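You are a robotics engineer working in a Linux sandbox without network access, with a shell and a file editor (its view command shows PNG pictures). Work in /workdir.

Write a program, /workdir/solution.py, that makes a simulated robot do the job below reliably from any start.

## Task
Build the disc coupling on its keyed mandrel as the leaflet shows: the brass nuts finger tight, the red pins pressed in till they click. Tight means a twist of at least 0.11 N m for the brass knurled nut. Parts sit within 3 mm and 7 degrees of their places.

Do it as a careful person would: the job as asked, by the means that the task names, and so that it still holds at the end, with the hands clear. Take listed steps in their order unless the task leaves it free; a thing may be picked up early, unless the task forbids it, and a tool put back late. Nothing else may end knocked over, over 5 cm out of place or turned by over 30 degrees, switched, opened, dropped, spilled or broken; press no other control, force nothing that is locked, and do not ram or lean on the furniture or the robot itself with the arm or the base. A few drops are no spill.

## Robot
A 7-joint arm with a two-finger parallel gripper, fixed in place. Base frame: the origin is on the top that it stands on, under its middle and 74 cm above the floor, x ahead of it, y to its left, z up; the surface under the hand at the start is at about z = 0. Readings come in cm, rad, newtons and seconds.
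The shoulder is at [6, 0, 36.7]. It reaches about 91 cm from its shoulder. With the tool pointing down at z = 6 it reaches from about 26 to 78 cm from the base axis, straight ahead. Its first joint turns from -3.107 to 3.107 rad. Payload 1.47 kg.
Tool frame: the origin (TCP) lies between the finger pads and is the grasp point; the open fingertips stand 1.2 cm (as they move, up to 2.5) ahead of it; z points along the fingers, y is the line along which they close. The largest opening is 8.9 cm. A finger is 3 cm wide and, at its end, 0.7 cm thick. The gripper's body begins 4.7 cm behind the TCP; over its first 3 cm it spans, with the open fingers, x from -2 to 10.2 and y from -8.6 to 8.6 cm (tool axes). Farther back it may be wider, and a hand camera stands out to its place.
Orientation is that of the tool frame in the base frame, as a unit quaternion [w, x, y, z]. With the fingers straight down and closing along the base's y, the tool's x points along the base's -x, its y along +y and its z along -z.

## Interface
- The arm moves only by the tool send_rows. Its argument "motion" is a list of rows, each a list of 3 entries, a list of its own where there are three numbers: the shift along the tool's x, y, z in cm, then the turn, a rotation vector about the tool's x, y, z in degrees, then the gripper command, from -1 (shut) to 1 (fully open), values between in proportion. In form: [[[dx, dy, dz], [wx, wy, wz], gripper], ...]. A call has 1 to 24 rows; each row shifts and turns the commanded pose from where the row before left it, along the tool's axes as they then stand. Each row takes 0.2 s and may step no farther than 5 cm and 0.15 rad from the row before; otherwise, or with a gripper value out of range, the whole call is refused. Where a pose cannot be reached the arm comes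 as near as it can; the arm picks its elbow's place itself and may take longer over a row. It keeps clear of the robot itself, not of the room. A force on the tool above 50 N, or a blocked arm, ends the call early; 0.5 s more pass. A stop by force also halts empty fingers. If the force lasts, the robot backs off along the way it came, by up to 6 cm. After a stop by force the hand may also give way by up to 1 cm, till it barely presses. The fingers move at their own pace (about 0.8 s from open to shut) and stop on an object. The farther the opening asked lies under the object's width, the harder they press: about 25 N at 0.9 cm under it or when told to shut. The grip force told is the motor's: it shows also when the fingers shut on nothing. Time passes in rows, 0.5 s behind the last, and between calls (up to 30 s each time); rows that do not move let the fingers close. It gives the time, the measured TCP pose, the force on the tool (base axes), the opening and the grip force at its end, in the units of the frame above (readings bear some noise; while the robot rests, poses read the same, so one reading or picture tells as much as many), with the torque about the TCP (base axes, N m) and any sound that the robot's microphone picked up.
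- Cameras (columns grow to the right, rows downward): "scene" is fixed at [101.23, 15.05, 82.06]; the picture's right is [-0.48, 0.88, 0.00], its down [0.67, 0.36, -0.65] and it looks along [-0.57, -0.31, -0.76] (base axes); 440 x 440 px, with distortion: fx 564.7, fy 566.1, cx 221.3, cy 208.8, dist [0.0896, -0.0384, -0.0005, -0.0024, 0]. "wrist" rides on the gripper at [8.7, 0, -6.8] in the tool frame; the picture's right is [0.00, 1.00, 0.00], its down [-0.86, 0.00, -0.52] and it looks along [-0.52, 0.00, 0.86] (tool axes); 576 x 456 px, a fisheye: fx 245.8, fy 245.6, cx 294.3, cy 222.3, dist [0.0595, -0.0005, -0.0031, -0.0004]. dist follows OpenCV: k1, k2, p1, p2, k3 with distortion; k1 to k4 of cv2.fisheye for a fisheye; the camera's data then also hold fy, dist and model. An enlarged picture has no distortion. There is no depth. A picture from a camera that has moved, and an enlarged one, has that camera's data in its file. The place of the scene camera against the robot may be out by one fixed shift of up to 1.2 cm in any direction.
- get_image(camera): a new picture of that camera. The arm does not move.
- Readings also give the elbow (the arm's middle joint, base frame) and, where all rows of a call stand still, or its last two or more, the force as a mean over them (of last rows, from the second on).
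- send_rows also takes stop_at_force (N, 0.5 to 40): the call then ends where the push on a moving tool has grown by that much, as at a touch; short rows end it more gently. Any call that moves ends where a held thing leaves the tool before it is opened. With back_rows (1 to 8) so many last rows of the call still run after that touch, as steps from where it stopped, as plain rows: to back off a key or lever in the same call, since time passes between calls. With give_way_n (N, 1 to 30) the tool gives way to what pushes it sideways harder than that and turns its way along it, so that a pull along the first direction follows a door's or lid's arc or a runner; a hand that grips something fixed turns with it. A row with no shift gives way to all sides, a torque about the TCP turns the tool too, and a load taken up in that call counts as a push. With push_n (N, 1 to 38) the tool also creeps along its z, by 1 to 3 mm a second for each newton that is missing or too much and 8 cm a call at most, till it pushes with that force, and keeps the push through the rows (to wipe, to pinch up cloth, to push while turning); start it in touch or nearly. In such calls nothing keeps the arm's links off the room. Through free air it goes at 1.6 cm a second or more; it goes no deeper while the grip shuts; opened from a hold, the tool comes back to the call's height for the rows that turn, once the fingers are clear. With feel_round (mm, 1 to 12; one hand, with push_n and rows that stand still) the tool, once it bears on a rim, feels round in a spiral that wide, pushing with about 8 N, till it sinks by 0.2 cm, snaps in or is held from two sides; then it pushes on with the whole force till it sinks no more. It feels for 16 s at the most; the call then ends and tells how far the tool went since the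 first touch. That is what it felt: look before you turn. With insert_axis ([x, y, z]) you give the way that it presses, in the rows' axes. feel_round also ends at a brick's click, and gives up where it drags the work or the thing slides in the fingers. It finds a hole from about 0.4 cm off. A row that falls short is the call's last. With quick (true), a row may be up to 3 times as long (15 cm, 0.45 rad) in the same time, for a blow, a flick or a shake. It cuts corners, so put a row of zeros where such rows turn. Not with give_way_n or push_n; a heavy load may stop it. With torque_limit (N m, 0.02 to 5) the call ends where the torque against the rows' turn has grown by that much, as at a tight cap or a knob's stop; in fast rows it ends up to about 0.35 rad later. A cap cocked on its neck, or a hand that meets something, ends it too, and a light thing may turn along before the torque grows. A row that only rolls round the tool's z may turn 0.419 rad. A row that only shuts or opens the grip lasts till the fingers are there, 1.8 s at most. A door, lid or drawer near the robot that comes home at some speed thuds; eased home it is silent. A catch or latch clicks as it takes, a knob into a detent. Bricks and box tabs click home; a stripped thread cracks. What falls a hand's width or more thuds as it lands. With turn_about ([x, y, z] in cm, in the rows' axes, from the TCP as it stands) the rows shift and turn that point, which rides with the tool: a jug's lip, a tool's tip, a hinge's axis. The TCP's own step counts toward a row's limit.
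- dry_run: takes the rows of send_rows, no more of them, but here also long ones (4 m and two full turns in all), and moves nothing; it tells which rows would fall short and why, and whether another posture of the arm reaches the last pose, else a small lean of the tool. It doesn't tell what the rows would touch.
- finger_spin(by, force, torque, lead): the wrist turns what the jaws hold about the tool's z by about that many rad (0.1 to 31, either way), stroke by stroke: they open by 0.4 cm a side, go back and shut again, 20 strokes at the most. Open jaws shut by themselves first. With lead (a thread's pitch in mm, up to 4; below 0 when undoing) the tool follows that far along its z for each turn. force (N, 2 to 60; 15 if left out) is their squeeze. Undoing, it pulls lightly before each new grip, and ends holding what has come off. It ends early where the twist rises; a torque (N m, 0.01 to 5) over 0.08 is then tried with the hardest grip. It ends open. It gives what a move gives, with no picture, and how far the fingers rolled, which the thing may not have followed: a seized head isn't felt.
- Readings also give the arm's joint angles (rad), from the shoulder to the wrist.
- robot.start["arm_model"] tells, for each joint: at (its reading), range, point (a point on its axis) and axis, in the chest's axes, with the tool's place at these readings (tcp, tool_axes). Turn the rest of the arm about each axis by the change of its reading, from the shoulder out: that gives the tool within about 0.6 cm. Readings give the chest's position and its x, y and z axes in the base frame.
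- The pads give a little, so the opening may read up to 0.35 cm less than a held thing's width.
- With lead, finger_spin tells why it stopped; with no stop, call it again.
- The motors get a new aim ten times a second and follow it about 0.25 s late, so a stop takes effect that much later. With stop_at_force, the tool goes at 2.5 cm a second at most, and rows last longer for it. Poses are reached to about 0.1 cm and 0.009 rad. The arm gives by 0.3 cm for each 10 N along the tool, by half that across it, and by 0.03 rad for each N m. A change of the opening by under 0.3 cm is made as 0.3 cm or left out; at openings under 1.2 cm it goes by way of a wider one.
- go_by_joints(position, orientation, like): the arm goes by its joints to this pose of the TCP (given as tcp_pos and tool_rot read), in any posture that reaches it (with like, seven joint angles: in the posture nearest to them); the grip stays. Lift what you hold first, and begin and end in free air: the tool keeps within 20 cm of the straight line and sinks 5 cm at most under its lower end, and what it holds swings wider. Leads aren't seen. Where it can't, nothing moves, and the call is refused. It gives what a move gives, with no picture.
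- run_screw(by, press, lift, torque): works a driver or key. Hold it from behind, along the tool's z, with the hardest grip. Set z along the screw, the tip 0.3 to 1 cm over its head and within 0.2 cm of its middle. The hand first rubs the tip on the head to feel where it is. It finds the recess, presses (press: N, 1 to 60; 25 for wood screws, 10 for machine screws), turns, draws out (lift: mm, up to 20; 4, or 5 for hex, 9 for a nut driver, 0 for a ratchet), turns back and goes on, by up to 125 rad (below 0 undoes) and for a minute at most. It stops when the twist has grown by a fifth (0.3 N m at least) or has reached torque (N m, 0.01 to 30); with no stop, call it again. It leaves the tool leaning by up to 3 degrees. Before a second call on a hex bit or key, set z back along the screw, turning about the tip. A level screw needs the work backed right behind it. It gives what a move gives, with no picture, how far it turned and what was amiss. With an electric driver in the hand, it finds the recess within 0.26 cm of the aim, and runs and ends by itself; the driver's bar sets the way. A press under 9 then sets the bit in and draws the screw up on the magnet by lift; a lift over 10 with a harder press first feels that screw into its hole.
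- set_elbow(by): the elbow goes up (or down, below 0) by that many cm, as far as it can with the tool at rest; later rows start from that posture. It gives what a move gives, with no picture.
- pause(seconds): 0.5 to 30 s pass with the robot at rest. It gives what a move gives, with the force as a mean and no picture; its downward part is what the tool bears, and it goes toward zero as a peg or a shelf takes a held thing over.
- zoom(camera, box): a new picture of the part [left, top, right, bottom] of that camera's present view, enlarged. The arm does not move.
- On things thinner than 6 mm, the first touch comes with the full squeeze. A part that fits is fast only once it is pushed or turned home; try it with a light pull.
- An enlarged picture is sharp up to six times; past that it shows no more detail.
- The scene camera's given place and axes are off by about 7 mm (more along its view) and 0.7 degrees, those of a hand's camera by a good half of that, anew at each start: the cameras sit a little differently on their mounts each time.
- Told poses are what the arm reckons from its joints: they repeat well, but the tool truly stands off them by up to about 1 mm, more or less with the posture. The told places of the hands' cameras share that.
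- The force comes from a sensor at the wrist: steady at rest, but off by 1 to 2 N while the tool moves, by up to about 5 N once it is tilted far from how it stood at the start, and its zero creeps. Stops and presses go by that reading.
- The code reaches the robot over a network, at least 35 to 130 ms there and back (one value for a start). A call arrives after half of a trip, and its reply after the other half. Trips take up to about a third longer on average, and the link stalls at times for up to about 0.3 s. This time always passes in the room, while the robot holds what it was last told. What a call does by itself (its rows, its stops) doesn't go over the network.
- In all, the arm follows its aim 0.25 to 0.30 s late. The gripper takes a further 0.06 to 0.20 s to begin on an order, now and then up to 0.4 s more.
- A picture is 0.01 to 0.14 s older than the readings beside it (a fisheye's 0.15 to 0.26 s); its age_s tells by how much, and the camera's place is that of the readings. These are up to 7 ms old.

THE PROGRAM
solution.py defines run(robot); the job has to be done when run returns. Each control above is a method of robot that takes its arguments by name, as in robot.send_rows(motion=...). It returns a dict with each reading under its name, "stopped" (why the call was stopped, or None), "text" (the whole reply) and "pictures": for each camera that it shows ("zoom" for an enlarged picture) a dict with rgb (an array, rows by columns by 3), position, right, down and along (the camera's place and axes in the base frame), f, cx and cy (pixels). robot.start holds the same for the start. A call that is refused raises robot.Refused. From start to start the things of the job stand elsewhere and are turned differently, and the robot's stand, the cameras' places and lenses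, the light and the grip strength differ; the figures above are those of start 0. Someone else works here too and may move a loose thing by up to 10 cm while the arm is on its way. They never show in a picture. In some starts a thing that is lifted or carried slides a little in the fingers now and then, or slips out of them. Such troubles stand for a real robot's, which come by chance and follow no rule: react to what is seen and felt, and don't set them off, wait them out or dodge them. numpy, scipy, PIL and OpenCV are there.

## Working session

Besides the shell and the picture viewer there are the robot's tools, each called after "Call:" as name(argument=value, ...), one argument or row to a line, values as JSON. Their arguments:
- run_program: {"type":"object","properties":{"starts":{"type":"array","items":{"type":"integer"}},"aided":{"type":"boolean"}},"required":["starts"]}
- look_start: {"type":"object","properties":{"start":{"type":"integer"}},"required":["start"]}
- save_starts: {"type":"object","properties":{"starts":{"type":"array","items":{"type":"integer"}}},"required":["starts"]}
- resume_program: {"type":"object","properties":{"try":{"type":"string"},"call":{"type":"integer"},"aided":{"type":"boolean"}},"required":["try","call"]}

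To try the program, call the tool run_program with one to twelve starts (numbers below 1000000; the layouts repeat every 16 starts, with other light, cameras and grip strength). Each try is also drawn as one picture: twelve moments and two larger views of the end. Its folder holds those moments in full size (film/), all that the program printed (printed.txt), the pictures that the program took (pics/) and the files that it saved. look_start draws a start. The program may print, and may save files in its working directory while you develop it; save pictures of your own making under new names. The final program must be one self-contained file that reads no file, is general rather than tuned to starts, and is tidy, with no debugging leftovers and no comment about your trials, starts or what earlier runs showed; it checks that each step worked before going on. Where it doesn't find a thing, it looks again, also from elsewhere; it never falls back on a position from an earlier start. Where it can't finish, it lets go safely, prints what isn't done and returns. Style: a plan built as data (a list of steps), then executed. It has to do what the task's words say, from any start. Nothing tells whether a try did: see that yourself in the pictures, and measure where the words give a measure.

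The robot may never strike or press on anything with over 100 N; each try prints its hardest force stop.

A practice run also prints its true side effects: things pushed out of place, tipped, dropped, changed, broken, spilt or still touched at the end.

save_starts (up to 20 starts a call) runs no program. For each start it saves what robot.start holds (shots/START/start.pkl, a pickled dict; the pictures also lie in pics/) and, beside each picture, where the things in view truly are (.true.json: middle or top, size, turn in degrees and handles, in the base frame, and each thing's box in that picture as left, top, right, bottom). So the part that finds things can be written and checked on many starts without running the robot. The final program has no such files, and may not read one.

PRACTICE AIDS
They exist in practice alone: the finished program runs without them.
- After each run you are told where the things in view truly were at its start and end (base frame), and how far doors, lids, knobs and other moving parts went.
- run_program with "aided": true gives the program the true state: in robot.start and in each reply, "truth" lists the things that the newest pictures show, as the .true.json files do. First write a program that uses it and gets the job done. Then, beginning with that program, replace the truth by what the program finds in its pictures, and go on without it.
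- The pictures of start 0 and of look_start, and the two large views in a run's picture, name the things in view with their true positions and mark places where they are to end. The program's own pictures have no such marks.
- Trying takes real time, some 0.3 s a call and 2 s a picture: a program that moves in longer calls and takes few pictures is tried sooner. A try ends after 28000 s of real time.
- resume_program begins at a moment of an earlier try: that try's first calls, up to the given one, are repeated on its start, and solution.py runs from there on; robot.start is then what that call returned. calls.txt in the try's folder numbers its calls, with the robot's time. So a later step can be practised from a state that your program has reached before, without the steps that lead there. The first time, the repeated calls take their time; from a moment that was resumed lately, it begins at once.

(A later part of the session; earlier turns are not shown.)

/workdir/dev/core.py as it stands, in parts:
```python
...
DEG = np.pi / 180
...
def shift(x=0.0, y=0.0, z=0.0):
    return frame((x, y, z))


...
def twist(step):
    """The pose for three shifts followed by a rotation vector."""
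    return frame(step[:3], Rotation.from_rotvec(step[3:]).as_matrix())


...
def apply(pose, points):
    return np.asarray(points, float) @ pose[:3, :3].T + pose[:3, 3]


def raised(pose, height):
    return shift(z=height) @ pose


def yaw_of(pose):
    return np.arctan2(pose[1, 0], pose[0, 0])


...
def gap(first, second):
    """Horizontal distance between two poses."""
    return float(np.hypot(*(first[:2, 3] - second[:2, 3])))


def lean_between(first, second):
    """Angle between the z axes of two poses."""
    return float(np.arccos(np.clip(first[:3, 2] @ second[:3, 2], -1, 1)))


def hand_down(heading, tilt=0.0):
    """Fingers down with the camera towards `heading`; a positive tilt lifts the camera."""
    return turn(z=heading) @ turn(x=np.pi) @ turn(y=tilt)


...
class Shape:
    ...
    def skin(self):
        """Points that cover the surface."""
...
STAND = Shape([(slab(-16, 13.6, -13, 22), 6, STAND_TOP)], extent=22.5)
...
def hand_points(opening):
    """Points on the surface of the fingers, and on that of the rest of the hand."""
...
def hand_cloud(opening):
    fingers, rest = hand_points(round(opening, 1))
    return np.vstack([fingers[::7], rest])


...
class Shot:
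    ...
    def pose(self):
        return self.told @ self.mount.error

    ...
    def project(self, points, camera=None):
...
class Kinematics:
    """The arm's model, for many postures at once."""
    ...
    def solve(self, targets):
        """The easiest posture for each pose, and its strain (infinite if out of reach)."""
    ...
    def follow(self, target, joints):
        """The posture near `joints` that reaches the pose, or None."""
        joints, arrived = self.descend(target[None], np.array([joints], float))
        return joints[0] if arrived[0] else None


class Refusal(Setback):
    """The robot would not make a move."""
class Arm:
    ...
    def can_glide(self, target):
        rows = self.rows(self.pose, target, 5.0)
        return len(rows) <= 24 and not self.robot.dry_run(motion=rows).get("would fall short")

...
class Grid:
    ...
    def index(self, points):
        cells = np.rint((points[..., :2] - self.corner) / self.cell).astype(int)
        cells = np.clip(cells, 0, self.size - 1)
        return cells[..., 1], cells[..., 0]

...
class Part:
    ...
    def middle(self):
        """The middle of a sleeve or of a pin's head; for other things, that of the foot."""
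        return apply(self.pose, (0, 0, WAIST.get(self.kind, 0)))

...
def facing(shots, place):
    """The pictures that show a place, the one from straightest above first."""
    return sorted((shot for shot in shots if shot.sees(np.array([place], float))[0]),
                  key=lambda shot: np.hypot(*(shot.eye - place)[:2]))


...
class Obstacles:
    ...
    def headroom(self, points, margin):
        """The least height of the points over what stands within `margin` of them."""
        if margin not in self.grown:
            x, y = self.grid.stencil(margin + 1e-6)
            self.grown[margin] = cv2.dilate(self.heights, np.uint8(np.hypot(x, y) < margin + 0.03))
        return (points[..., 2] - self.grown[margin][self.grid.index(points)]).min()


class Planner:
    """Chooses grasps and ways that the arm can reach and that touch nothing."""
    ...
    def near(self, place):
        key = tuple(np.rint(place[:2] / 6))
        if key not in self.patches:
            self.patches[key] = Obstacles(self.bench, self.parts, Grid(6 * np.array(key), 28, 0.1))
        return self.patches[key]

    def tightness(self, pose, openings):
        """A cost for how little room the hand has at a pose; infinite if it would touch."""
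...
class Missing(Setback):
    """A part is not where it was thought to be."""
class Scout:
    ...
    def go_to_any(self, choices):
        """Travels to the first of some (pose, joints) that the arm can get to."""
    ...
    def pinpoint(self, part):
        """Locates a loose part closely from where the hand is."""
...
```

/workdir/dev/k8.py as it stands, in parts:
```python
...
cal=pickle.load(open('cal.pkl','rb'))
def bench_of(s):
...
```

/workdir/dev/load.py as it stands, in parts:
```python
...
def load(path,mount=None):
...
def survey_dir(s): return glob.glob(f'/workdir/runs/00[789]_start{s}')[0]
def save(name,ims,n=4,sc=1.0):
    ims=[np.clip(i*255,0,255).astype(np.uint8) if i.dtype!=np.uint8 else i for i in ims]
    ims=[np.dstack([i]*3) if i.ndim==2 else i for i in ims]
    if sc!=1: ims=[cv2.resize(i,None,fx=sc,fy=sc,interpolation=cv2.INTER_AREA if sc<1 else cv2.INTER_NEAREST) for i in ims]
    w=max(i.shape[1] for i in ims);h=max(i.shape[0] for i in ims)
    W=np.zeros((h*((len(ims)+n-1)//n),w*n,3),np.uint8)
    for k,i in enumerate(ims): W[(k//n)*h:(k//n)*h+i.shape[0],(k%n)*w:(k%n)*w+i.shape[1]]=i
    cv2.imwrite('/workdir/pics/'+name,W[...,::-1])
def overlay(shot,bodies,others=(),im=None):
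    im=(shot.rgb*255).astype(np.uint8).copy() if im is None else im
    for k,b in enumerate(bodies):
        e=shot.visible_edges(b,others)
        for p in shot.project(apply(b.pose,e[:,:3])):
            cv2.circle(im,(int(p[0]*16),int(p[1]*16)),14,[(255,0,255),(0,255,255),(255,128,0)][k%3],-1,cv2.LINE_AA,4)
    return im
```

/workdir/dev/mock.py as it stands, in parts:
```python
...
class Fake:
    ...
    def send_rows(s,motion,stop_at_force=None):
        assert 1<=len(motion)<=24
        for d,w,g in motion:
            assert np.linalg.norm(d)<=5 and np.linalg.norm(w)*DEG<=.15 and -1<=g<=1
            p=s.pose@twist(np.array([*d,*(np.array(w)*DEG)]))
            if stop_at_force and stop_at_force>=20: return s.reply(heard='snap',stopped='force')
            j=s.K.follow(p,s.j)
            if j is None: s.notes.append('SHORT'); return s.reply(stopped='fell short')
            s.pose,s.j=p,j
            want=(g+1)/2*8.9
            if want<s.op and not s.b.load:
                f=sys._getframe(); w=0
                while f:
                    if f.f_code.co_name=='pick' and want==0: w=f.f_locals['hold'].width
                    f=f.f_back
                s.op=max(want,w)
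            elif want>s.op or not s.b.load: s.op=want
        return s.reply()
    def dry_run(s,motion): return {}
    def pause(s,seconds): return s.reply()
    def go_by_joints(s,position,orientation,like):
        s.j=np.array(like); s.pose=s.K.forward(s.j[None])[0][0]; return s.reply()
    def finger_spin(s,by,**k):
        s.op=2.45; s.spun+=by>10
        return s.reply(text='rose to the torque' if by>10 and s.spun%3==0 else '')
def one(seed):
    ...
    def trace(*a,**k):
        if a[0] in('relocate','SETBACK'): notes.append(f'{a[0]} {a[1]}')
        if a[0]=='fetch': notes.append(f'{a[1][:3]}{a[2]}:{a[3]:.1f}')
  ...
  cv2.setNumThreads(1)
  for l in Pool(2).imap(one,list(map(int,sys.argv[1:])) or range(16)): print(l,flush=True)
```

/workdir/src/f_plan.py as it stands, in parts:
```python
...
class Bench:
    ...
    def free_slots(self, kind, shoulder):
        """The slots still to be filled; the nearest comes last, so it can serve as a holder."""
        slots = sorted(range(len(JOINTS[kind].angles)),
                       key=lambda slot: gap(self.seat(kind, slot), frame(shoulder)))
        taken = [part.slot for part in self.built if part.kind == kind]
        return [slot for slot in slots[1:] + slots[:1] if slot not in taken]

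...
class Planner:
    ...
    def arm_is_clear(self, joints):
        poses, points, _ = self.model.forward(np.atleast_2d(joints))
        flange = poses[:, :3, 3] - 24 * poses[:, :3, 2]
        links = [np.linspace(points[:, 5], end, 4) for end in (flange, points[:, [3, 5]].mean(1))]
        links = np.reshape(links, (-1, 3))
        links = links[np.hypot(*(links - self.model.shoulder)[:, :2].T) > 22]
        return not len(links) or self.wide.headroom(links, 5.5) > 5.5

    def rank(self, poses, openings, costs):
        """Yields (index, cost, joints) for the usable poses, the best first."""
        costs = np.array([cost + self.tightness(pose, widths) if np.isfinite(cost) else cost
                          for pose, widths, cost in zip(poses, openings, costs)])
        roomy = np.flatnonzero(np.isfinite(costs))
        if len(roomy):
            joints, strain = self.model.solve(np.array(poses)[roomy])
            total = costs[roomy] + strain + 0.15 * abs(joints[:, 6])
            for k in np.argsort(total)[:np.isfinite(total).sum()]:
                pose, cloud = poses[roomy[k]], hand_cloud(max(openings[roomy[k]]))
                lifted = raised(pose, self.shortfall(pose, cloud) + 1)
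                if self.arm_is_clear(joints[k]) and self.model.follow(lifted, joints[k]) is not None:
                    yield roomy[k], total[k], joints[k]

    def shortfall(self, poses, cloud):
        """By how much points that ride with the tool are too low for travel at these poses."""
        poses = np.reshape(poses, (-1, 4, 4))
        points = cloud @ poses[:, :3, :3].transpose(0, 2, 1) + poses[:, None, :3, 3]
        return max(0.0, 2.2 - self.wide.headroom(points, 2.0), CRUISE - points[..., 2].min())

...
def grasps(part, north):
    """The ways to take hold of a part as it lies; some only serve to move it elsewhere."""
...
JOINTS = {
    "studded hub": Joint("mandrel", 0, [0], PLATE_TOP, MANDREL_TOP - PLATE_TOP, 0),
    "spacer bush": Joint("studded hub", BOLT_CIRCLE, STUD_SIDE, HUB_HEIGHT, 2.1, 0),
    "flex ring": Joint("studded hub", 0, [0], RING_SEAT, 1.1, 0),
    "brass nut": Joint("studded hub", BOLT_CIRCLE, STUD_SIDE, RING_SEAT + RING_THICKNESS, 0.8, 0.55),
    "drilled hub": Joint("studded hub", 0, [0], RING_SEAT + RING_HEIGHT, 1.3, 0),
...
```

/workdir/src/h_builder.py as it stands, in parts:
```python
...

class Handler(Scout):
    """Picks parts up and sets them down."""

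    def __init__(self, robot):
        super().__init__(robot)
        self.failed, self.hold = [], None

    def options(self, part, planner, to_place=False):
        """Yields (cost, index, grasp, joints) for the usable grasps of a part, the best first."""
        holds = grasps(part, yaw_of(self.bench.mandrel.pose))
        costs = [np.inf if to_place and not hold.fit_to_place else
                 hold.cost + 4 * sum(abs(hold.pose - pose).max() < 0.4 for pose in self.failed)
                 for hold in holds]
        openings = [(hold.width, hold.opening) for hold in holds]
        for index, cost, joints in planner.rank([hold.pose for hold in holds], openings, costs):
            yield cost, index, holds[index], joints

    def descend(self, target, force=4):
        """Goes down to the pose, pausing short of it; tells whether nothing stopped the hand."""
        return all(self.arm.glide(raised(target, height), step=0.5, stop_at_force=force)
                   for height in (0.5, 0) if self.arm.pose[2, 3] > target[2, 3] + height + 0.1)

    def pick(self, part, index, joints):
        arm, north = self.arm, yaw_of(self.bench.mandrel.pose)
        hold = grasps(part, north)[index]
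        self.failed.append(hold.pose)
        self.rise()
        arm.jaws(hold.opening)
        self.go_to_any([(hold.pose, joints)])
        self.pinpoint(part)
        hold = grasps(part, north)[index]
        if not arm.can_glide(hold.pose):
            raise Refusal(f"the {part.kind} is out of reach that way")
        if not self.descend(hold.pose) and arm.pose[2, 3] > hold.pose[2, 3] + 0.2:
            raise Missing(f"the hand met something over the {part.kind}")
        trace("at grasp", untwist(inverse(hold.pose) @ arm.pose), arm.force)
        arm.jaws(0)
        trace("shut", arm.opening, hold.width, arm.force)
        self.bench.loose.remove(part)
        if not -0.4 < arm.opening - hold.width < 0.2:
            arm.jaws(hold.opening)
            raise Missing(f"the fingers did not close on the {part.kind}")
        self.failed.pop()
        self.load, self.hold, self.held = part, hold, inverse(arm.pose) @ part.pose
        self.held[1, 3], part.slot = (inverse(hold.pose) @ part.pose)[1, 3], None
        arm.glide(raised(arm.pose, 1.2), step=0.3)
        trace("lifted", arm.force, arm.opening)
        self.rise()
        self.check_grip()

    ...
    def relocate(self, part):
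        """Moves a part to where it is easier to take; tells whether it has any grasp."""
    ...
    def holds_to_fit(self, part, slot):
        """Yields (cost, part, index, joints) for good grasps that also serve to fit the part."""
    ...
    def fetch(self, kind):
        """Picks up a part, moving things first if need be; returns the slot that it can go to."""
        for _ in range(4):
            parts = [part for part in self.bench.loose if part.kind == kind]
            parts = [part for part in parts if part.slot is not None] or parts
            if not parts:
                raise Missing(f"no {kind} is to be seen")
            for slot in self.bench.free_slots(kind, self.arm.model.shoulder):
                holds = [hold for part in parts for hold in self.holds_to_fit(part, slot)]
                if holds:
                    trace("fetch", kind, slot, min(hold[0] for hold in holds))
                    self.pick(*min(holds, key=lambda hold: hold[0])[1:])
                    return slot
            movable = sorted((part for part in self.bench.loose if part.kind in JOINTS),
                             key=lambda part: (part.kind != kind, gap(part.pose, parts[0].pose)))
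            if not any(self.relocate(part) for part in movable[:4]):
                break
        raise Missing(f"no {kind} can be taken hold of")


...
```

```bash
cd /workdir/dev; sed -i 's/Pool(2).imap(one/Pool(2,maxtasksperchild=1).imap(one/' mock.py; time python mock.py
```

```text
0 40s calls 425 stu0:1.0 spa0:2.1 spa1:2.3 spa2:5.2 fle0:0.2 bra0:0.1 bra1:1.8 relocate brass nut bra2:0.0 dri0:0.4 relocate red pin red0:1.8 relocate red pin red2:1.6 relocate red pin red1:1.4
1 30s calls 368 stu0:0.8 spa0:2.1 spa1:2.1 spa2:4.4 fle0:0.2 bra0:0.1 bra1:0.1 bra2:1.0 dri0:0.3 red0:3.2 red2:4.2 relocate red pin red1:1.6
2 29s calls 365 relocate spacer bush stu0:0.9 spa0:2.2 spa1:2.0 spa2:2.0 fle0:0.1 bra0:0.2 bra1:0.1 bra2:0.9 dri0:0.5 red0:1.3 red2:2.3 red1:4.5
insert red pin 2: the hand met something over the red pin
insert red pin 2: the arm cannot get there
insert red pin 2: the hand met something over the red pin
3 39s calls 425 relocate spacer bush stu0:0.8 spa0:2.1 spa1:2.2 spa2:3.8 fle0:0.1 bra0:0.2 bra1:0.4 bra2:3.1 dri0:0.3 red0:3.6 relocate red pin SHORT SETBACK the hand met something over the red pin LOOK relocate red pin SETBACK the arm cannot get there relocate red pin SHORT SETBACK the hand met something over the red pin LOOK relocate red pin red2:1.1 relocate red pin red1:2.0
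4 30s calls 366 stu0:0.7 spa0:2.1 spa1:2.0 spa2:2.7 fle0:0.7 bra0:0.2 bra1:0.1 bra2:0.4 dri0:0.2 red0:1.1 red2:1.5 relocate red pin red1:1.7
insert red pin 3: the hand met something over the red pin
5 30s calls 374 stu0:1.0 spa0:2.1 spa1:2.0 spa2:2.3 fle0:0.1 bra0:0.2 bra1:0.0 bra2:0.1 dri0:0.4 red0:2.3 red2:3.5 relocate red pin SHORT SETBACK the hand met something over the red pin LOOK relocate red pin red1:2.1
6 34s calls 411 stu0:1.1 spa0:2.1 spa2:2.1 spa1:2.8 fle0:0.3 bra0:0.2 bra2:0.2 bra1:0.1 dri0:2.2 red0:1.2 relocate red pin red2:1.6 red1:1.4 relocate red pin red2:1.0
7 36s calls 409 stu0:0.8 spa0:2.2 spa1:2.0 spa2:4.6 fle0:0.2 bra0:0.2 bra1:0.0 bra2:0.2 dri0:0.1 relocate red pin red0:1.0 relocate red pin red2:1.1 relocate red pin red1:1.3
fit spacer bush 3: the hand met something over the spacer bush
fit spacer bush 3: the hand met something over the spacer bush
fit spacer bush 3: the hand met something over the spacer bush
fit spacer bush 3: the hand met something over the spacer bush
fit spacer bush 3: the hand met something over the spacer bush
Not done: fit spacer bush 3, fit the flex ring, start brass nut 1, tighten brass nut 1, start brass nut 2, tighten brass nut 2, start brass nut 3, tighten brass nut 3, fit the drilled hub, insert red pin 1, press red pin 1, insert red pin 2, press red pin 2, insert red pin 3, press red pin 3
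insert red pin 3: the hand met something over the red pin
8 39s calls 410 relocate red pin stu0:0.8 spa2:2.1 spa1:2.0 spa0:2.1 fle0:0.2 bra2:0.1 bra1:0.2 bra0:0.9 dri0:0.7 red2:1.7 relocate red pin red0:1.4 relocate red pin SHORT SETBACK the hand met something over the red pin LOOK relocate red pin red1:2.4
9 14s calls 97 stu0:0.9 spa0:2.1 spa1:2.1 spa2:2.9 SHORT SETBACK the hand met something over the spacer bush LOOK spa2:3.0 SHORT SETBACK the hand met something over the spacer bush LOOK spa2:3.0 SHORT SETBACK the hand met something over the spacer bush LOOK spa2:3.1 SHORT SETBACK the hand met something over the spacer bush LOOK spa2:3.1 SHORT SETBACK the hand met something over the spacer bush
fit spacer bush 3: the hand met something over the spacer bush
fit spacer bush 3: the hand met something over the spacer bush
fit spacer bush 3: the hand met something over the spacer bush
fit spacer bush 3: the hand met something over the spacer bush
fit spacer bush 3: the hand met something over the spacer bush
Not done: fit spacer bush 3, fit the flex ring, start brass nut 1, tighten brass nut 1, start brass nut 2, tighten brass nut 2, start brass nut 3, tighten brass nut 3, fit the drilled hub, insert red pin 1, press red pin 1, insert red pin 2, press red pin 2, insert red pin 3, press red pin 3
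10 33s calls 407 stu0:0.8 spa2:2.1 spa1:2.2 spa0:4.0 fle0:0.1 bra2:0.2 bra1:0.2 relocate brass nut bra0:0.1 dri0:0.2 red2:2.3 relocate red pin red0:0.9 relocate red pin red1:2.0
11 14s calls 97 stu0:0.9 spa0:2.1 spa1:2.0 relocate spacer bush SHORT SETBACK the hand met something over the spacer bush LOOK relocate spacer bush SHORT SETBACK the hand met something over the spacer bush LOOK relocate spacer bush SHORT SETBACK the hand met something over the spacer bush LOOK relocate spacer bush SHORT SETBACK the hand met something over the spacer bush LOOK relocate spacer bush SHORT SETBACK the hand met something over the spacer bush
fit spacer bush 3: the hand met something over the spacer bush
fit spacer bush 3: the hand met something over the spacer bush
fit spacer bush 3: the arm cannot get there
fit spacer bush 3: the arm cannot get there
fit spacer bush 3: the arm cannot get there
Not done: fit spacer bush 3, fit the flex ring, start brass nut 1, tighten brass nut 1, start brass nut 2, tighten brass nut 2, start brass nut 3, tighten brass nut 3, fit the drilled hub, insert red pin 1, press red pin 1, insert red pin 2, press red pin 2, insert red pin 3, press red pin 3
12 20s calls 84 stu0:0.9 spa0:2.5 spa1:3.4 spa2:3.9 SHORT SETBACK the hand met something over the spacer bush LOOK spa2:3.9 SHORT SETBACK the hand met something over the spacer bush LOOK spa2:4.0 SETBACK the arm cannot get there spa2:4.0 SETBACK the arm cannot get there spa2:4.1 SETBACK the arm cannot get there
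13 29s calls 391 relocate red pin stu0:0.9 spa0:2.2 spa1:2.3 spa2:2.5 fle0:0.2 bra0:0.2 bra1:0.1 bra2:0.9 dri0:0.4 red0:1.5 red2:2.3 relocate red pin red1:1.9
14 34s calls 406 relocate red pin relocate red pin relocate red pin stu0:0.9 spa0:2.2 spa1:2.0 spa2:2.2 fle0:0.2 bra0:0.2 bra1:0.0 bra2:0.2 dri0:0.1 red0:0.9 red2:1.4 red1:1.9
15 39s calls 427 relocate spacer bush relocate red pin stu0:0.9 spa0:2.1 spa2:2.0 spa1:2.0 fle0:0.2 bra0:0.2 bra2:0.3 bra1:0.6 dri0:0.3 red0:1.3 relocate red pin red1:0.9 relocate red pin red2:1.6
real	5m35.935s
user	10m25.485s
sys	0m6.114s
```

```bash
cd /workdir/dev; sed -i "s/s.notes.append('SHORT'); return/s.notes.append(f'SHORT {p[:3,3].round(1)} {p[:3,2].round(2)} {s.j.round(2)} {s.K.descend(p[None],s.j[None])[0].round(2)}'); return/" mock.py; python mock.py 9 12 11 5| cut -c1-900; python -c "
from load import *
K=Kinematics(pickle.load(open(survey_dir(9)+'/log.pkl','rb'))[0][2]); print(K.low,K.high)"
```

```text
fit spacer bush 3: the hand met something over the spacer bush
fit spacer bush 3: the hand met something over the spacer bush
fit spacer bush 3: the hand met something over the spacer bush
fit spacer bush 3: the hand met something over the spacer bush
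fit spacer bush 3: the hand met something over the spacer bush
Not done: fit spacer bush 3, fit the flex ring, start brass nut 1, tighten brass nut 1, start brass nut 2, tighten brass nut 2, start brass nut 3, tighten brass nut 3, fit the drilled hub, insert red pin 1, press red pin 1, insert red pin 2, press red pin 2, insert red pin 3, press red pin 3
9 18s calls 97 stu0:0.9 spa0:2.1 spa1:2.1 spa2:2.9 SHORT [25.5 -6.2  7.1] [-0. -0. -1.] [ 0.83 -0.06 -1.43  3.1  -0.83  0.07  0.49] [[ 1.6  -0.03 -2.18  3.1  -0.79  0.04  0.47]] SETBACK the hand met something over the spacer bush LOOK spa2:3.0 SHORT [25.5 -6.2  7.1] [-0. -0. -1.] [ 0.83 -0.06 -1.43  3.1  -0.83  0.07  1.02] [[ 1.6  -0.03 -2.18  3.1  -0.79  0.04  0.99]] SETBACK the hand met something over the spacer bush LOOK spa2:3.0 SHORT [25.5 -6.2  7.1] [-0. -0. -1.] [ 0.83 -0.06 -1.43  3.1  -0.83  0.07 -0.03] [[ 1.6  -0.03 -2.18  3.1  -0.79  0.04 -0.06]] SETBACK the hand met something over the spacer bush LOOK spa2:3.1 SHORT [25.5 -6.2  7.1] [-0. -0. -1.] [ 0.83 -0.06 -1.43  3.1  -0.83  0.07  1.54] [[ 1.6  -0.03 -2.18  3.1  -0.79  0.04  1.52]] SETBACK the hand met something over the spacer bush LOOK spa2:3.1 SHORT [25.5 -6.2  7.1] [-0. -0. -1.] [ 0.83 -0.06 -1.43  3.1  -0.83  0.07 -0.
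fit spacer bush 3: the hand met something over the spacer bush
fit spacer bush 3: the hand met something over the spacer bush
fit spacer bush 3: the arm cannot get there
fit spacer bush 3: the arm cannot get there
fit spacer bush 3: the arm cannot get there
Not done: fit spacer bush 3, fit the flex ring, start brass nut 1, tighten brass nut 1, start brass nut 2, tighten brass nut 2, start brass nut 3, tighten brass nut 3, fit the drilled hub, insert red pin 1, press red pin 1, insert red pin 2, press red pin 2, insert red pin 3, press red pin 3
12 25s calls 84 stu0:0.9 spa0:2.5 spa1:3.4 spa2:3.9 SHORT [25.6  8.6  7.1] [-0. -0. -1.] [ 1.52 -0.03 -1.29  3.1  -0.52  0.06  0.23] [[ 2.34 -0.02 -2.1   3.1  -0.48  0.04  0.2 ]] SETBACK the hand met something over the spacer bush LOOK spa2:3.9 SHORT [25.6  8.8  7.1] [-0. -0. -1.] [ 1.53 -0.03 -1.28  3.1  -0.5   0.06  0.75] [[ 2.34 -0.02 -2.08  3.1  -0.46  0.04  0.72]] SETBACK the hand met something over the spacer bush LOOK spa2:4.0 SETBACK the arm cannot get there spa2:4.0 SETBACK the arm cannot get there spa2:4.1 SETBACK the arm cannot get there
11 19s calls 97 stu0:0.9 spa0:2.1 spa1:2.0 relocate spacer bush SHORT [ 12.6 -16.2  10.2] [ 0. -0. -1.] [-2.99 -0.4   1.49  2.9  -2.14 -0.48  2.26] [[-2.99 -0.54  1.49  2.95 -1.95 -0.58  2.07]] SETBACK the hand met something over the spacer bush LOOK relocate spacer bush SHORT [ 12.6 -16.2  10.2] [ 0. -0. -1.] [-2.99 -0.4   1.49  2.9  -2.14 -0.48  2.26] [[-2.99 -0.54  1.49  2.95 -1.95 -0.58  2.07]] SETBACK the hand met something over the spacer bush LOOK relocate spacer bush SHORT [ 12.6 -16.2  10.2] [ 0. -0. -1.] [-2.99 -0.4   1.49  2.9  -2.14 -0.48  2.26] [[-2.99 -0.54  1.49  2.95 -1.95 -0.58  2.07]] SETBACK the hand met something over the spacer bush LOOK relocate spacer bush SHORT [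 12.6 -16.2  10.2] [ 0. -0. -1.] [-2.99 -0.4   1.49  2.9  -2.14 -0.48  2.26] [[-2.99 -0.54  1.49  2.95 -1.95 -0.58  2.07]] SETBACK the hand met something over the spacer bush LOOK relocate spacer bush SHOR
fit spacer bush 3: the hand met something over the spacer bush
fit spacer bush 3: the hand met something over the spacer bush
fit spacer bush 3: the hand met something over the spacer bush
fit spacer bush 3: the hand met something over the spacer bush
fit spacer bush 3: the hand met something over the spacer bush
Not done: fit spacer bush 3, fit the flex ring, start brass nut 1, tighten brass nut 1, start brass nut 2, tighten brass nut 2, start brass nut 3, tighten brass nut 3, fit the drilled hub, insert red pin 1, press red pin 1, insert red pin 2, press red pin 2, insert red pin 3, press red pin 3
insert red pin 3: the hand met something over the red pin
5 31s calls 374 stu0:1.0 spa0:2.1 spa1:2.0 spa2:2.3 fle0:0.1 bra0:0.2 bra1:0.0 bra2:0.1 dri0:0.4 red0:2.3 red2:3.5 relocate red pin SHORT [19.8 10.3  6.2] [-0.17  0.03 -0.98] [-0.46 -0.03  1.22  3.1   0.81  0.23  0.12] [[0.04 0.03 0.69 3.1  0.74 0.17 0.15]] SETBACK the hand met something over the red pin LOOK relocate red pin red1:2.1
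[-2.99433 -1.96458 -2.99433  0.00764 -2.99433 -1.59806 -2.99433] [2.99433 1.99949 2.99433 3.09905 2.99433 3.04669 2.99433]
```

```bash
cd /workdir; python - <<'EOF'
def sub(path, old, new):
    s=open(path).read(); assert s.count(old)==1, (path, old, s.count(old)); open(path,'w').write(s.replace(old,new))
sub('src/f_plan.py','''                lifted = raised(pose, self.shortfall(pose, cloud) + 1)
                if self.arm_is_clear(joints[k]) and self.model.follow(lifted, joints[k]) is not None:
                    yield roomy[k], total[k], joints[k]
''','''                way = [raised(pose, z) for z in np.linspace(self.shortfall(pose, cloud) + 1, -0.3, 5)]
                postures, arrived = self.model.descend(np.array(way), np.tile(joints[k], (5, 1)))
                if arrived.all() and self.arm_is_clear(postures):
                    yield roomy[k], total[k], joints[k]
''')
sub('src/h_builder.py','''        costs = [np.inf if to_place and not hold.fit_to_place else
                 hold.cost + 4 * sum(abs(hold.pose - pose).max() < 0.4 for pose in self.failed)
                 for hold in holds]
''','''        costs = [np.inf if to_place and not hold.fit_to_place else hold.cost + self.distrust(hold)
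                 for hold in holds]
''')
sub('src/h_builder.py','''    def options(self''','''    def distrust(self, hold):
        """A cost for the likeness of a grasp to those that have failed."""
        return sum(1.5 + 2.5 * (hold.pose[:3, 0] @ pose[:3, 0] > 0.85) for pose in self.failed
                   if gap(hold.pose, pose) < 1.5 and lean_between(hold.pose, pose) < 5 * DEG)

    def options(self''')
s=open('src/h_builder.py').read()
a=s.index('        for _ in range(4):\n            parts = [part for part in self.bench.loose if part.kind == kind]'); b=s.index('        raise Missing(f"no {kind} can be taken')
s=s[:a]+'''        for _ in range(8):
            parts = [part for part in self.bench.loose if part.kind == kind]
            parts = [part for part in parts if part.slot is not None] or parts
            if not parts:
                raise Missing(f"no {kind} is to be seen")
            with suppress(Unreachable):
                for slot in self.bench.free_slots(kind, self.arm.model.shoulder):
                    holds = [hold for part in parts for hold in self.holds_to_fit(part, slot)]
                    if holds:
                        trace("fetch", kind, slot, min(hold[0] for hold in holds))
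                        self.pick(*min(holds, key=lambda hold: hold[0])[1:])
                        return slot
                movable = sorted((part for part in self.bench.loose if part.kind in JOINTS),
                                 key=lambda part: (part.kind != kind, gap(part.pose, parts[0].pose)))
                if not any(self.relocate(part) for part in movable[:4]):
                    break
'''+s[b:]
s=s.replace('''        self.go_to_any([(hold.pose, joints)])
        self.pinpoint(part)
        hold = grasps(part, north)[index]
        if not arm.can_glide(hold.pose):
            raise Refusal(f"the {part.kind} is out of reach that way")
''','''        try:
            self.go_to_any([(hold.pose, joints)])
        except Refusal:
            raise Unreachable(f"the hand cannot get over the {part.kind} that way") from None
        self.pinpoint(part)
        hold = grasps(part, north)[index]
        if not arm.can_glide(hold.pose):
            trace("unreachable", hold.pose[:3, 3], arm.joints)
            raise Unreachable(f"the hand cannot get down to the {part.kind} that way")
''')
s=s.replace('''class Handler(Scout):''','''class Unreachable(Setback):
    """A grasp is beyond the arm; another may do."""


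class Handler(Scout):''')
open('src/h_builder.py','w').write(s)
sub('dev/mock.py','''    def dry_run(s,motion): return {}''','''    def dry_run(s,motion):
        p,j=s.pose,s.j
        for d,w,g in motion:
            for k in range(5):
                p=p@twist(np.array([*d,*(np.array(w)*DEG)])/5); j=s.K.follow(p,j)
                if j is None: s.notes.append('DRY'); return {'would fall short':[1]}
        return {}''')
EOF
cd dev; python - <<'EOF'
from load import *
K=Kinematics(pickle.load(open(survey_dir(0)+'/log.pkl','rb'))[0][2]); K.high=K.high+.06
for x in (25,25.5,26,27):
  print(x,[ (round(j[3],2) if np.isfinite(s) else None) for j,s in zip(*K.solve([shift(x,0,z)@hand_down(0) for z in (3,6,9,12,15)]))])
log=pickle.load(open('/workdir/runs/011_start9/log.pkl','rb'))
for i in range(179,190): print(i,log[i][0],log[i][2].get('joint angles'),log[i][2].get('tcp_pos'), log[i][2]['text'][:200] if log[i][0]=='dry_run' else '')
EOF
time python mock.py 3 5 8 9 11 12 | cut -c1-700
```

```text
25 [np.float64(3.12), np.float64(3.16), np.float64(3.16), np.float64(3.16), np.float64(3.16)]
25.5 [np.float64(3.11), np.float64(3.16), np.float64(3.16), np.float64(3.16), np.float64(3.16)]
26 [np.float64(3.09), np.float64(3.14), np.float64(3.16), np.float64(3.16), np.float64(3.16)]
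27 [np.float64(3.06), np.float64(3.11), np.float64(3.15), np.float64(3.16), np.float64(3.15)]
179 go_by_joints [0.415, -0.215, -1.052, 3.101, -0.913, 0.241, 0.791] [25.53, -6.24, 8.99] 
180 pause [0.414, -0.215, -1.052, 3.101, -0.913, 0.241, 0.791] [25.52, -6.24, 8.99] 
181 zoom None None 
182 dry_run None None every row is in reach
183 send_rows [1.356, -0.595, -2.187, 2.901, -1.833, 0.49, 1.47] [25.41, -6.19, 3.49] 
184 send_rows [1.379, -0.621, -2.203, 2.89, -1.84, 0.513, 1.473] [25.42, -6.01, 3.1] 
185 send_rows [1.381, -0.648, -2.229, 2.878, -1.857, 0.518, 1.471] [25.41, -6.21, 2.68] 
186 send_rows [1.381, -0.648, -2.229, 2.878, -1.857, 0.52, 1.473] [25.42, -6.22, 2.68] 
187 send_rows [1.356, -0.572, -2.183, 2.901, -1.782, 0.469, 1.429] [25.46, -6.24, 3.74] 
188 send_rows [0.646, -0.403, -1.391, 3.067, -1.206, 0.422, 0.976] [25.36, -6.21, 9.17] 
189 go_by_joints [0.162, -0.168, -0.656, 2.88, -0.579, 0.407, 0.731] [32.33, -13.01, 13.17] 
insert red pin 3: the hand met something over the red pin
3 37s calls 410 relocate spacer bush stu0:0.8 spa0:2.1 spa1:2.2 spa2:3.8 fle0:0.1 bra0:0.2 bra1:0.4 bra2:3.1 dri0:0.3 red0:3.6 relocate red pin red2:1.4 relocate red pin red1:2.0
5 32s calls 374 stu0:1.0 spa0:2.1 spa1:2.0 spa2:2.3 fle0:0.1 bra0:0.2 bra1:0.0 bra2:0.1 dri0:0.4 red0:2.3 red2:3.5 relocate red pin SHORT [19.8 10.3  6.2] [-0.17  0.03 -0.98] [-0.46 -0.03  1.22  3.1   0.81  0.23  0.12] [[0.04 0.03 0.69 3.1  0.74 0.17 0.15]] SETBACK the hand met something over the red pin LOOK relocate red pin red1:2.1
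8 34s calls 403 relocate red pin stu0:0.8 spa2:2.1 spa1:2.0 spa0:2.1 fle0:0.2 bra2:0.1 bra1:0.2 bra0:0.9 dri0:0.7 red2:1.7 relocate red pin red0:1.4 relocate red pin red1:2.4
9 25s calls 357 stu0:0.9 spa0:2.1 spa1:2.1 spa2:2.9 DRY spa2:4.3 fle0:0.1 bra0:0.2 bra1:0.2 bra2:0.3 dri0:0.4 red0:1.7 red2:2.1 red1:5.2
fit spacer bush 3: no spacer bush can be taken hold of
fit spacer bush 3: no spacer bush can be taken hold of
fit spacer bush 3: no spacer bush can be taken hold of
fit spacer bush 3: no spacer bush can be taken hold of
fit spacer bush 3: no spacer bush can be taken hold of
Not done: fit spacer bush 3, fit the flex ring, start brass nut 1, tighten brass nut 1, start brass nut 2, tighten brass nut 2, start brass nut 3, tighten brass nut 3, fit the drilled hub, insert red pin 1, press red pin 1, insert red pin 2, press red pin 2, insert red pin 3, press red pin 3
11 118s calls 652 stu0:0.9 spa0:2.1 spa1:2.0 relocate drilled hub relocate red pin relocate red pin relocate brass nut relocate brass nut relocate brass nut relocate brass nut relocate brass nut SETBACK no spacer bush can be taken hold of LOOK relocate brass nut relocate brass nut relocate brass nut relocate brass nut relocate brass nut relocate brass nut relocate brass nut relocate brass nut SETBACK no spacer bush can be taken hold of LOOK relocate brass nut relocate brass nut relocate brass nut relocate brass nut relocate brass nut relocate brass nut relocate brass nut relocate brass nut SETBACK no spacer bush can be taken hold of LOOK relocate brass nut relocate brass nut relocate brass n
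12 28s calls 365 stu0:0.9 spa0:2.5 spa1:4.1 spa2:4.4 fle0:0.2 bra0:0.1 bra1:0.0 bra2:0.2 dri0:0.1 red0:2.2 red2:4.1 relocate red pin red1:1.7
real	3m2.762s
user	4m35.179s
sys	0m1.850s
```

```bash
cd /workdir/dev; cat > k19.py <<'EOF'
from load import *
from k8 import bench_of
b,K=bench_of(11)
part=min([p for p in b.loose if p.kind=='spacer bush'],key=lambda p:np.hypot(*(p.middle[:2]-[12.6,-16.2])))
print(part.middle,[(p.kind,p.middle.round(1)) for p in b.loose if gap(p.pose,part.pose)<15])
P=Planner(K,b,[p for p in b.parts if p is not part]); G=grasps(part,yaw_of(b.mandrel.pose))
for g in G:
    t=P.tightness(g.pose,(g.width,g.opening)) if np.isfinite(g.cost) else np.inf
    if np.isfinite(t) and g.opening>2.2:
        j,s=K.solve([g.pose]); cloud=hand_cloud(g.opening); h=P.shortfall(g.pose,cloud)
        way=[raised(g.pose,z) for z in np.linspace(h+1,-.3,5)]
        print(g.pose[:3,3].round(1),g.pose[:3,2].round(2),g.pose[:3,0].round(1),round(g.cost,1),t,s.round(1),j.round(1)[0],round(h,1),K.descend(np.array(way),np.tile(j,(5,1)))[1]*1,np.isfinite(K.solve(way)[1])*1,P.arm_is_clear(j))
EOF
python k19.py | tail -60; ls ../shots/11 ../shots/11/pics
```

```text
[ 12.62887386 -15.63430111   0.50018683] [('pin block', array([21.8, -4.5,  0. ])), ('drilled hub', array([ 22.4, -23.6,   0. ])), ('spacer bush', array([ 12.6, -15.6,   0.5]))]
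[ 12.6 -16.2   2.7] [-0.  0. -1.] [-0. -1.  0.] 1.1 2.0 [1.8] [-0.6  0.5 -0.7  3.1 -0.8 -0.5  1. ] 12.0 [1 0 0 1 1] [0 0 0 1 1] True
[ 12.6 -16.7   2.7] [-0.  0. -1.] [-0. -1.  0.] 2.2 0.7 [1.7] [-0.7  0.5 -0.6  3.1 -0.7 -0.4  0.9] 6.3 [0 0 1 1 1] [0 1 1 1 1] True
[ 12.9 -16.7   2.7] [-0. -0. -1.] [ 0.3 -1.   0. ] 2.2 0.7 [1.7] [-0.7  0.4 -0.6  3.1 -0.7 -0.4  0.6] 12.0 [0 0 0 1 1] [0 0 0 1 1] True
../shots/11:
pics
start.pkl

../shots/11/pics:
000_scene.json
000_scene.png
000_scene.true.json
000_wrist.json
000_wrist.png
000_wrist.true.json
```

View /workdir/shots/11/pics/000_scene.png

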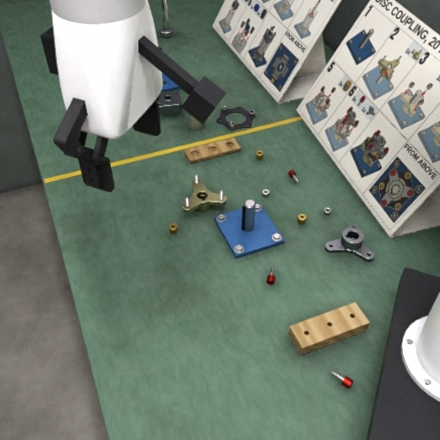

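```bash
cd /workdir/dev; cat > k20.py <<'EOF'
from load import *
from k8 import bench_of
b,K=bench_of(11)
part=min([p for p in b.loose if p.kind=='spacer bush'],key=lambda p:np.hypot(*(p.middle[:2]-[12.6,-16.2])))
P=Planner(K,b,[p for p in b.parts if p is not part]); O=P.near(part.middle)
H=cv2.applyColorMap(np.uint8(np.clip(O.heights*10,0,255)),cv2.COLORMAP_JET)[...,::-1].copy()
r,c=O.grid.index(part.middle); cv2.circle(H,(int(c),int(r)),7,(255,255,255),1)
log,shots,truth,m=load(survey_dir(11)); cal=pickle.load(open('cal.pkl','rb')); m.error=cal[11][1]
v=facing(shots[1:13],part.middle)
ims=[H[::-1]]
for s in v[:3]:
    im=overlay(s,[]); p=s.project(part.middle).astype(int); cv2.circle(im,tuple(map(int,p)),16,(255,0,255),1)
    for q in s.project(STAND.skin[STAND.skin[:,2]>9.99][::37]): cv2.circle(im,tuple(map(int,q)),0,(255,255,0),-1)
    ims.append(im)
save('a.png',ims,2)
G=grasps(part,yaw_of(b.mandrel.pose))
for g in G:
    if g.pose[1,2]>.3 and abs(g.pose[0,2])<.2 and g.opening>2.2:
        f,r=(apply(g.pose,c) for c in hand_points(2.3))
        print(g.pose[:3,2].round(2),g.pose[:3,0].round(1),round(g.cost,1),O.headroom(f,.2).round(2),O.headroom(r,.6).round(2),P.tightness(g.pose,(g.width,g.opening)),K.solve([g.pose])[1])
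EOF
python k20.py
```

```text
[ 0.09  0.33 -0.94] [0.2 0.9 0.3] 2.0 -8.92 -5.28 inf [1.42946957]
[ 0.15  0.55 -0.82] [0.2 0.8 0.6] 2.8 -8.18 -0.01 inf [0.9620392]
[ 0.    0.34 -0.94] [0.  0.9 0.3] 2.0 -8.73 1.9 inf [1.32167854]
[ 0.    0.57 -0.82] [0.  0.8 0.6] 2.8 0.23 -0.01 inf [0.97373786]
[-0.09  0.33 -0.94] [-0.2  0.9  0.3] 2.0 -8.92 1.9 inf [1.21068748]
[-0.15  0.55 -0.82] [-0.2  0.8  0.6] 2.8 -8.18 -3.01 inf [0.98130735]
[ 0.15  0.55 -0.82] [-0.2 -0.8 -0.6] 2.8 -8.18 -0.01 inf [0.14436999]
[ 0.09  0.33 -0.94] [-0.2 -0.9 -0.3] 2.0 -8.92 -5.28 inf [0.72734081]
[ 0.    0.57 -0.82] [-0.  -0.8 -0.6] 2.8 0.23 -9.47 inf [0.07839203]
[ 0.    0.34 -0.94] [-0.  -0.9 -0.3] 2.0 -8.73 1.73 inf [0.62555997]
[-0.15  0.55 -0.82] [ 0.2 -0.8 -0.6] 2.8 -8.18 -7.97 inf [0.03173294]
[-0.09  0.33 -0.94] [ 0.2 -0.9 -0.3] 2.0 -8.92 1.73 inf [0.51074759]
```

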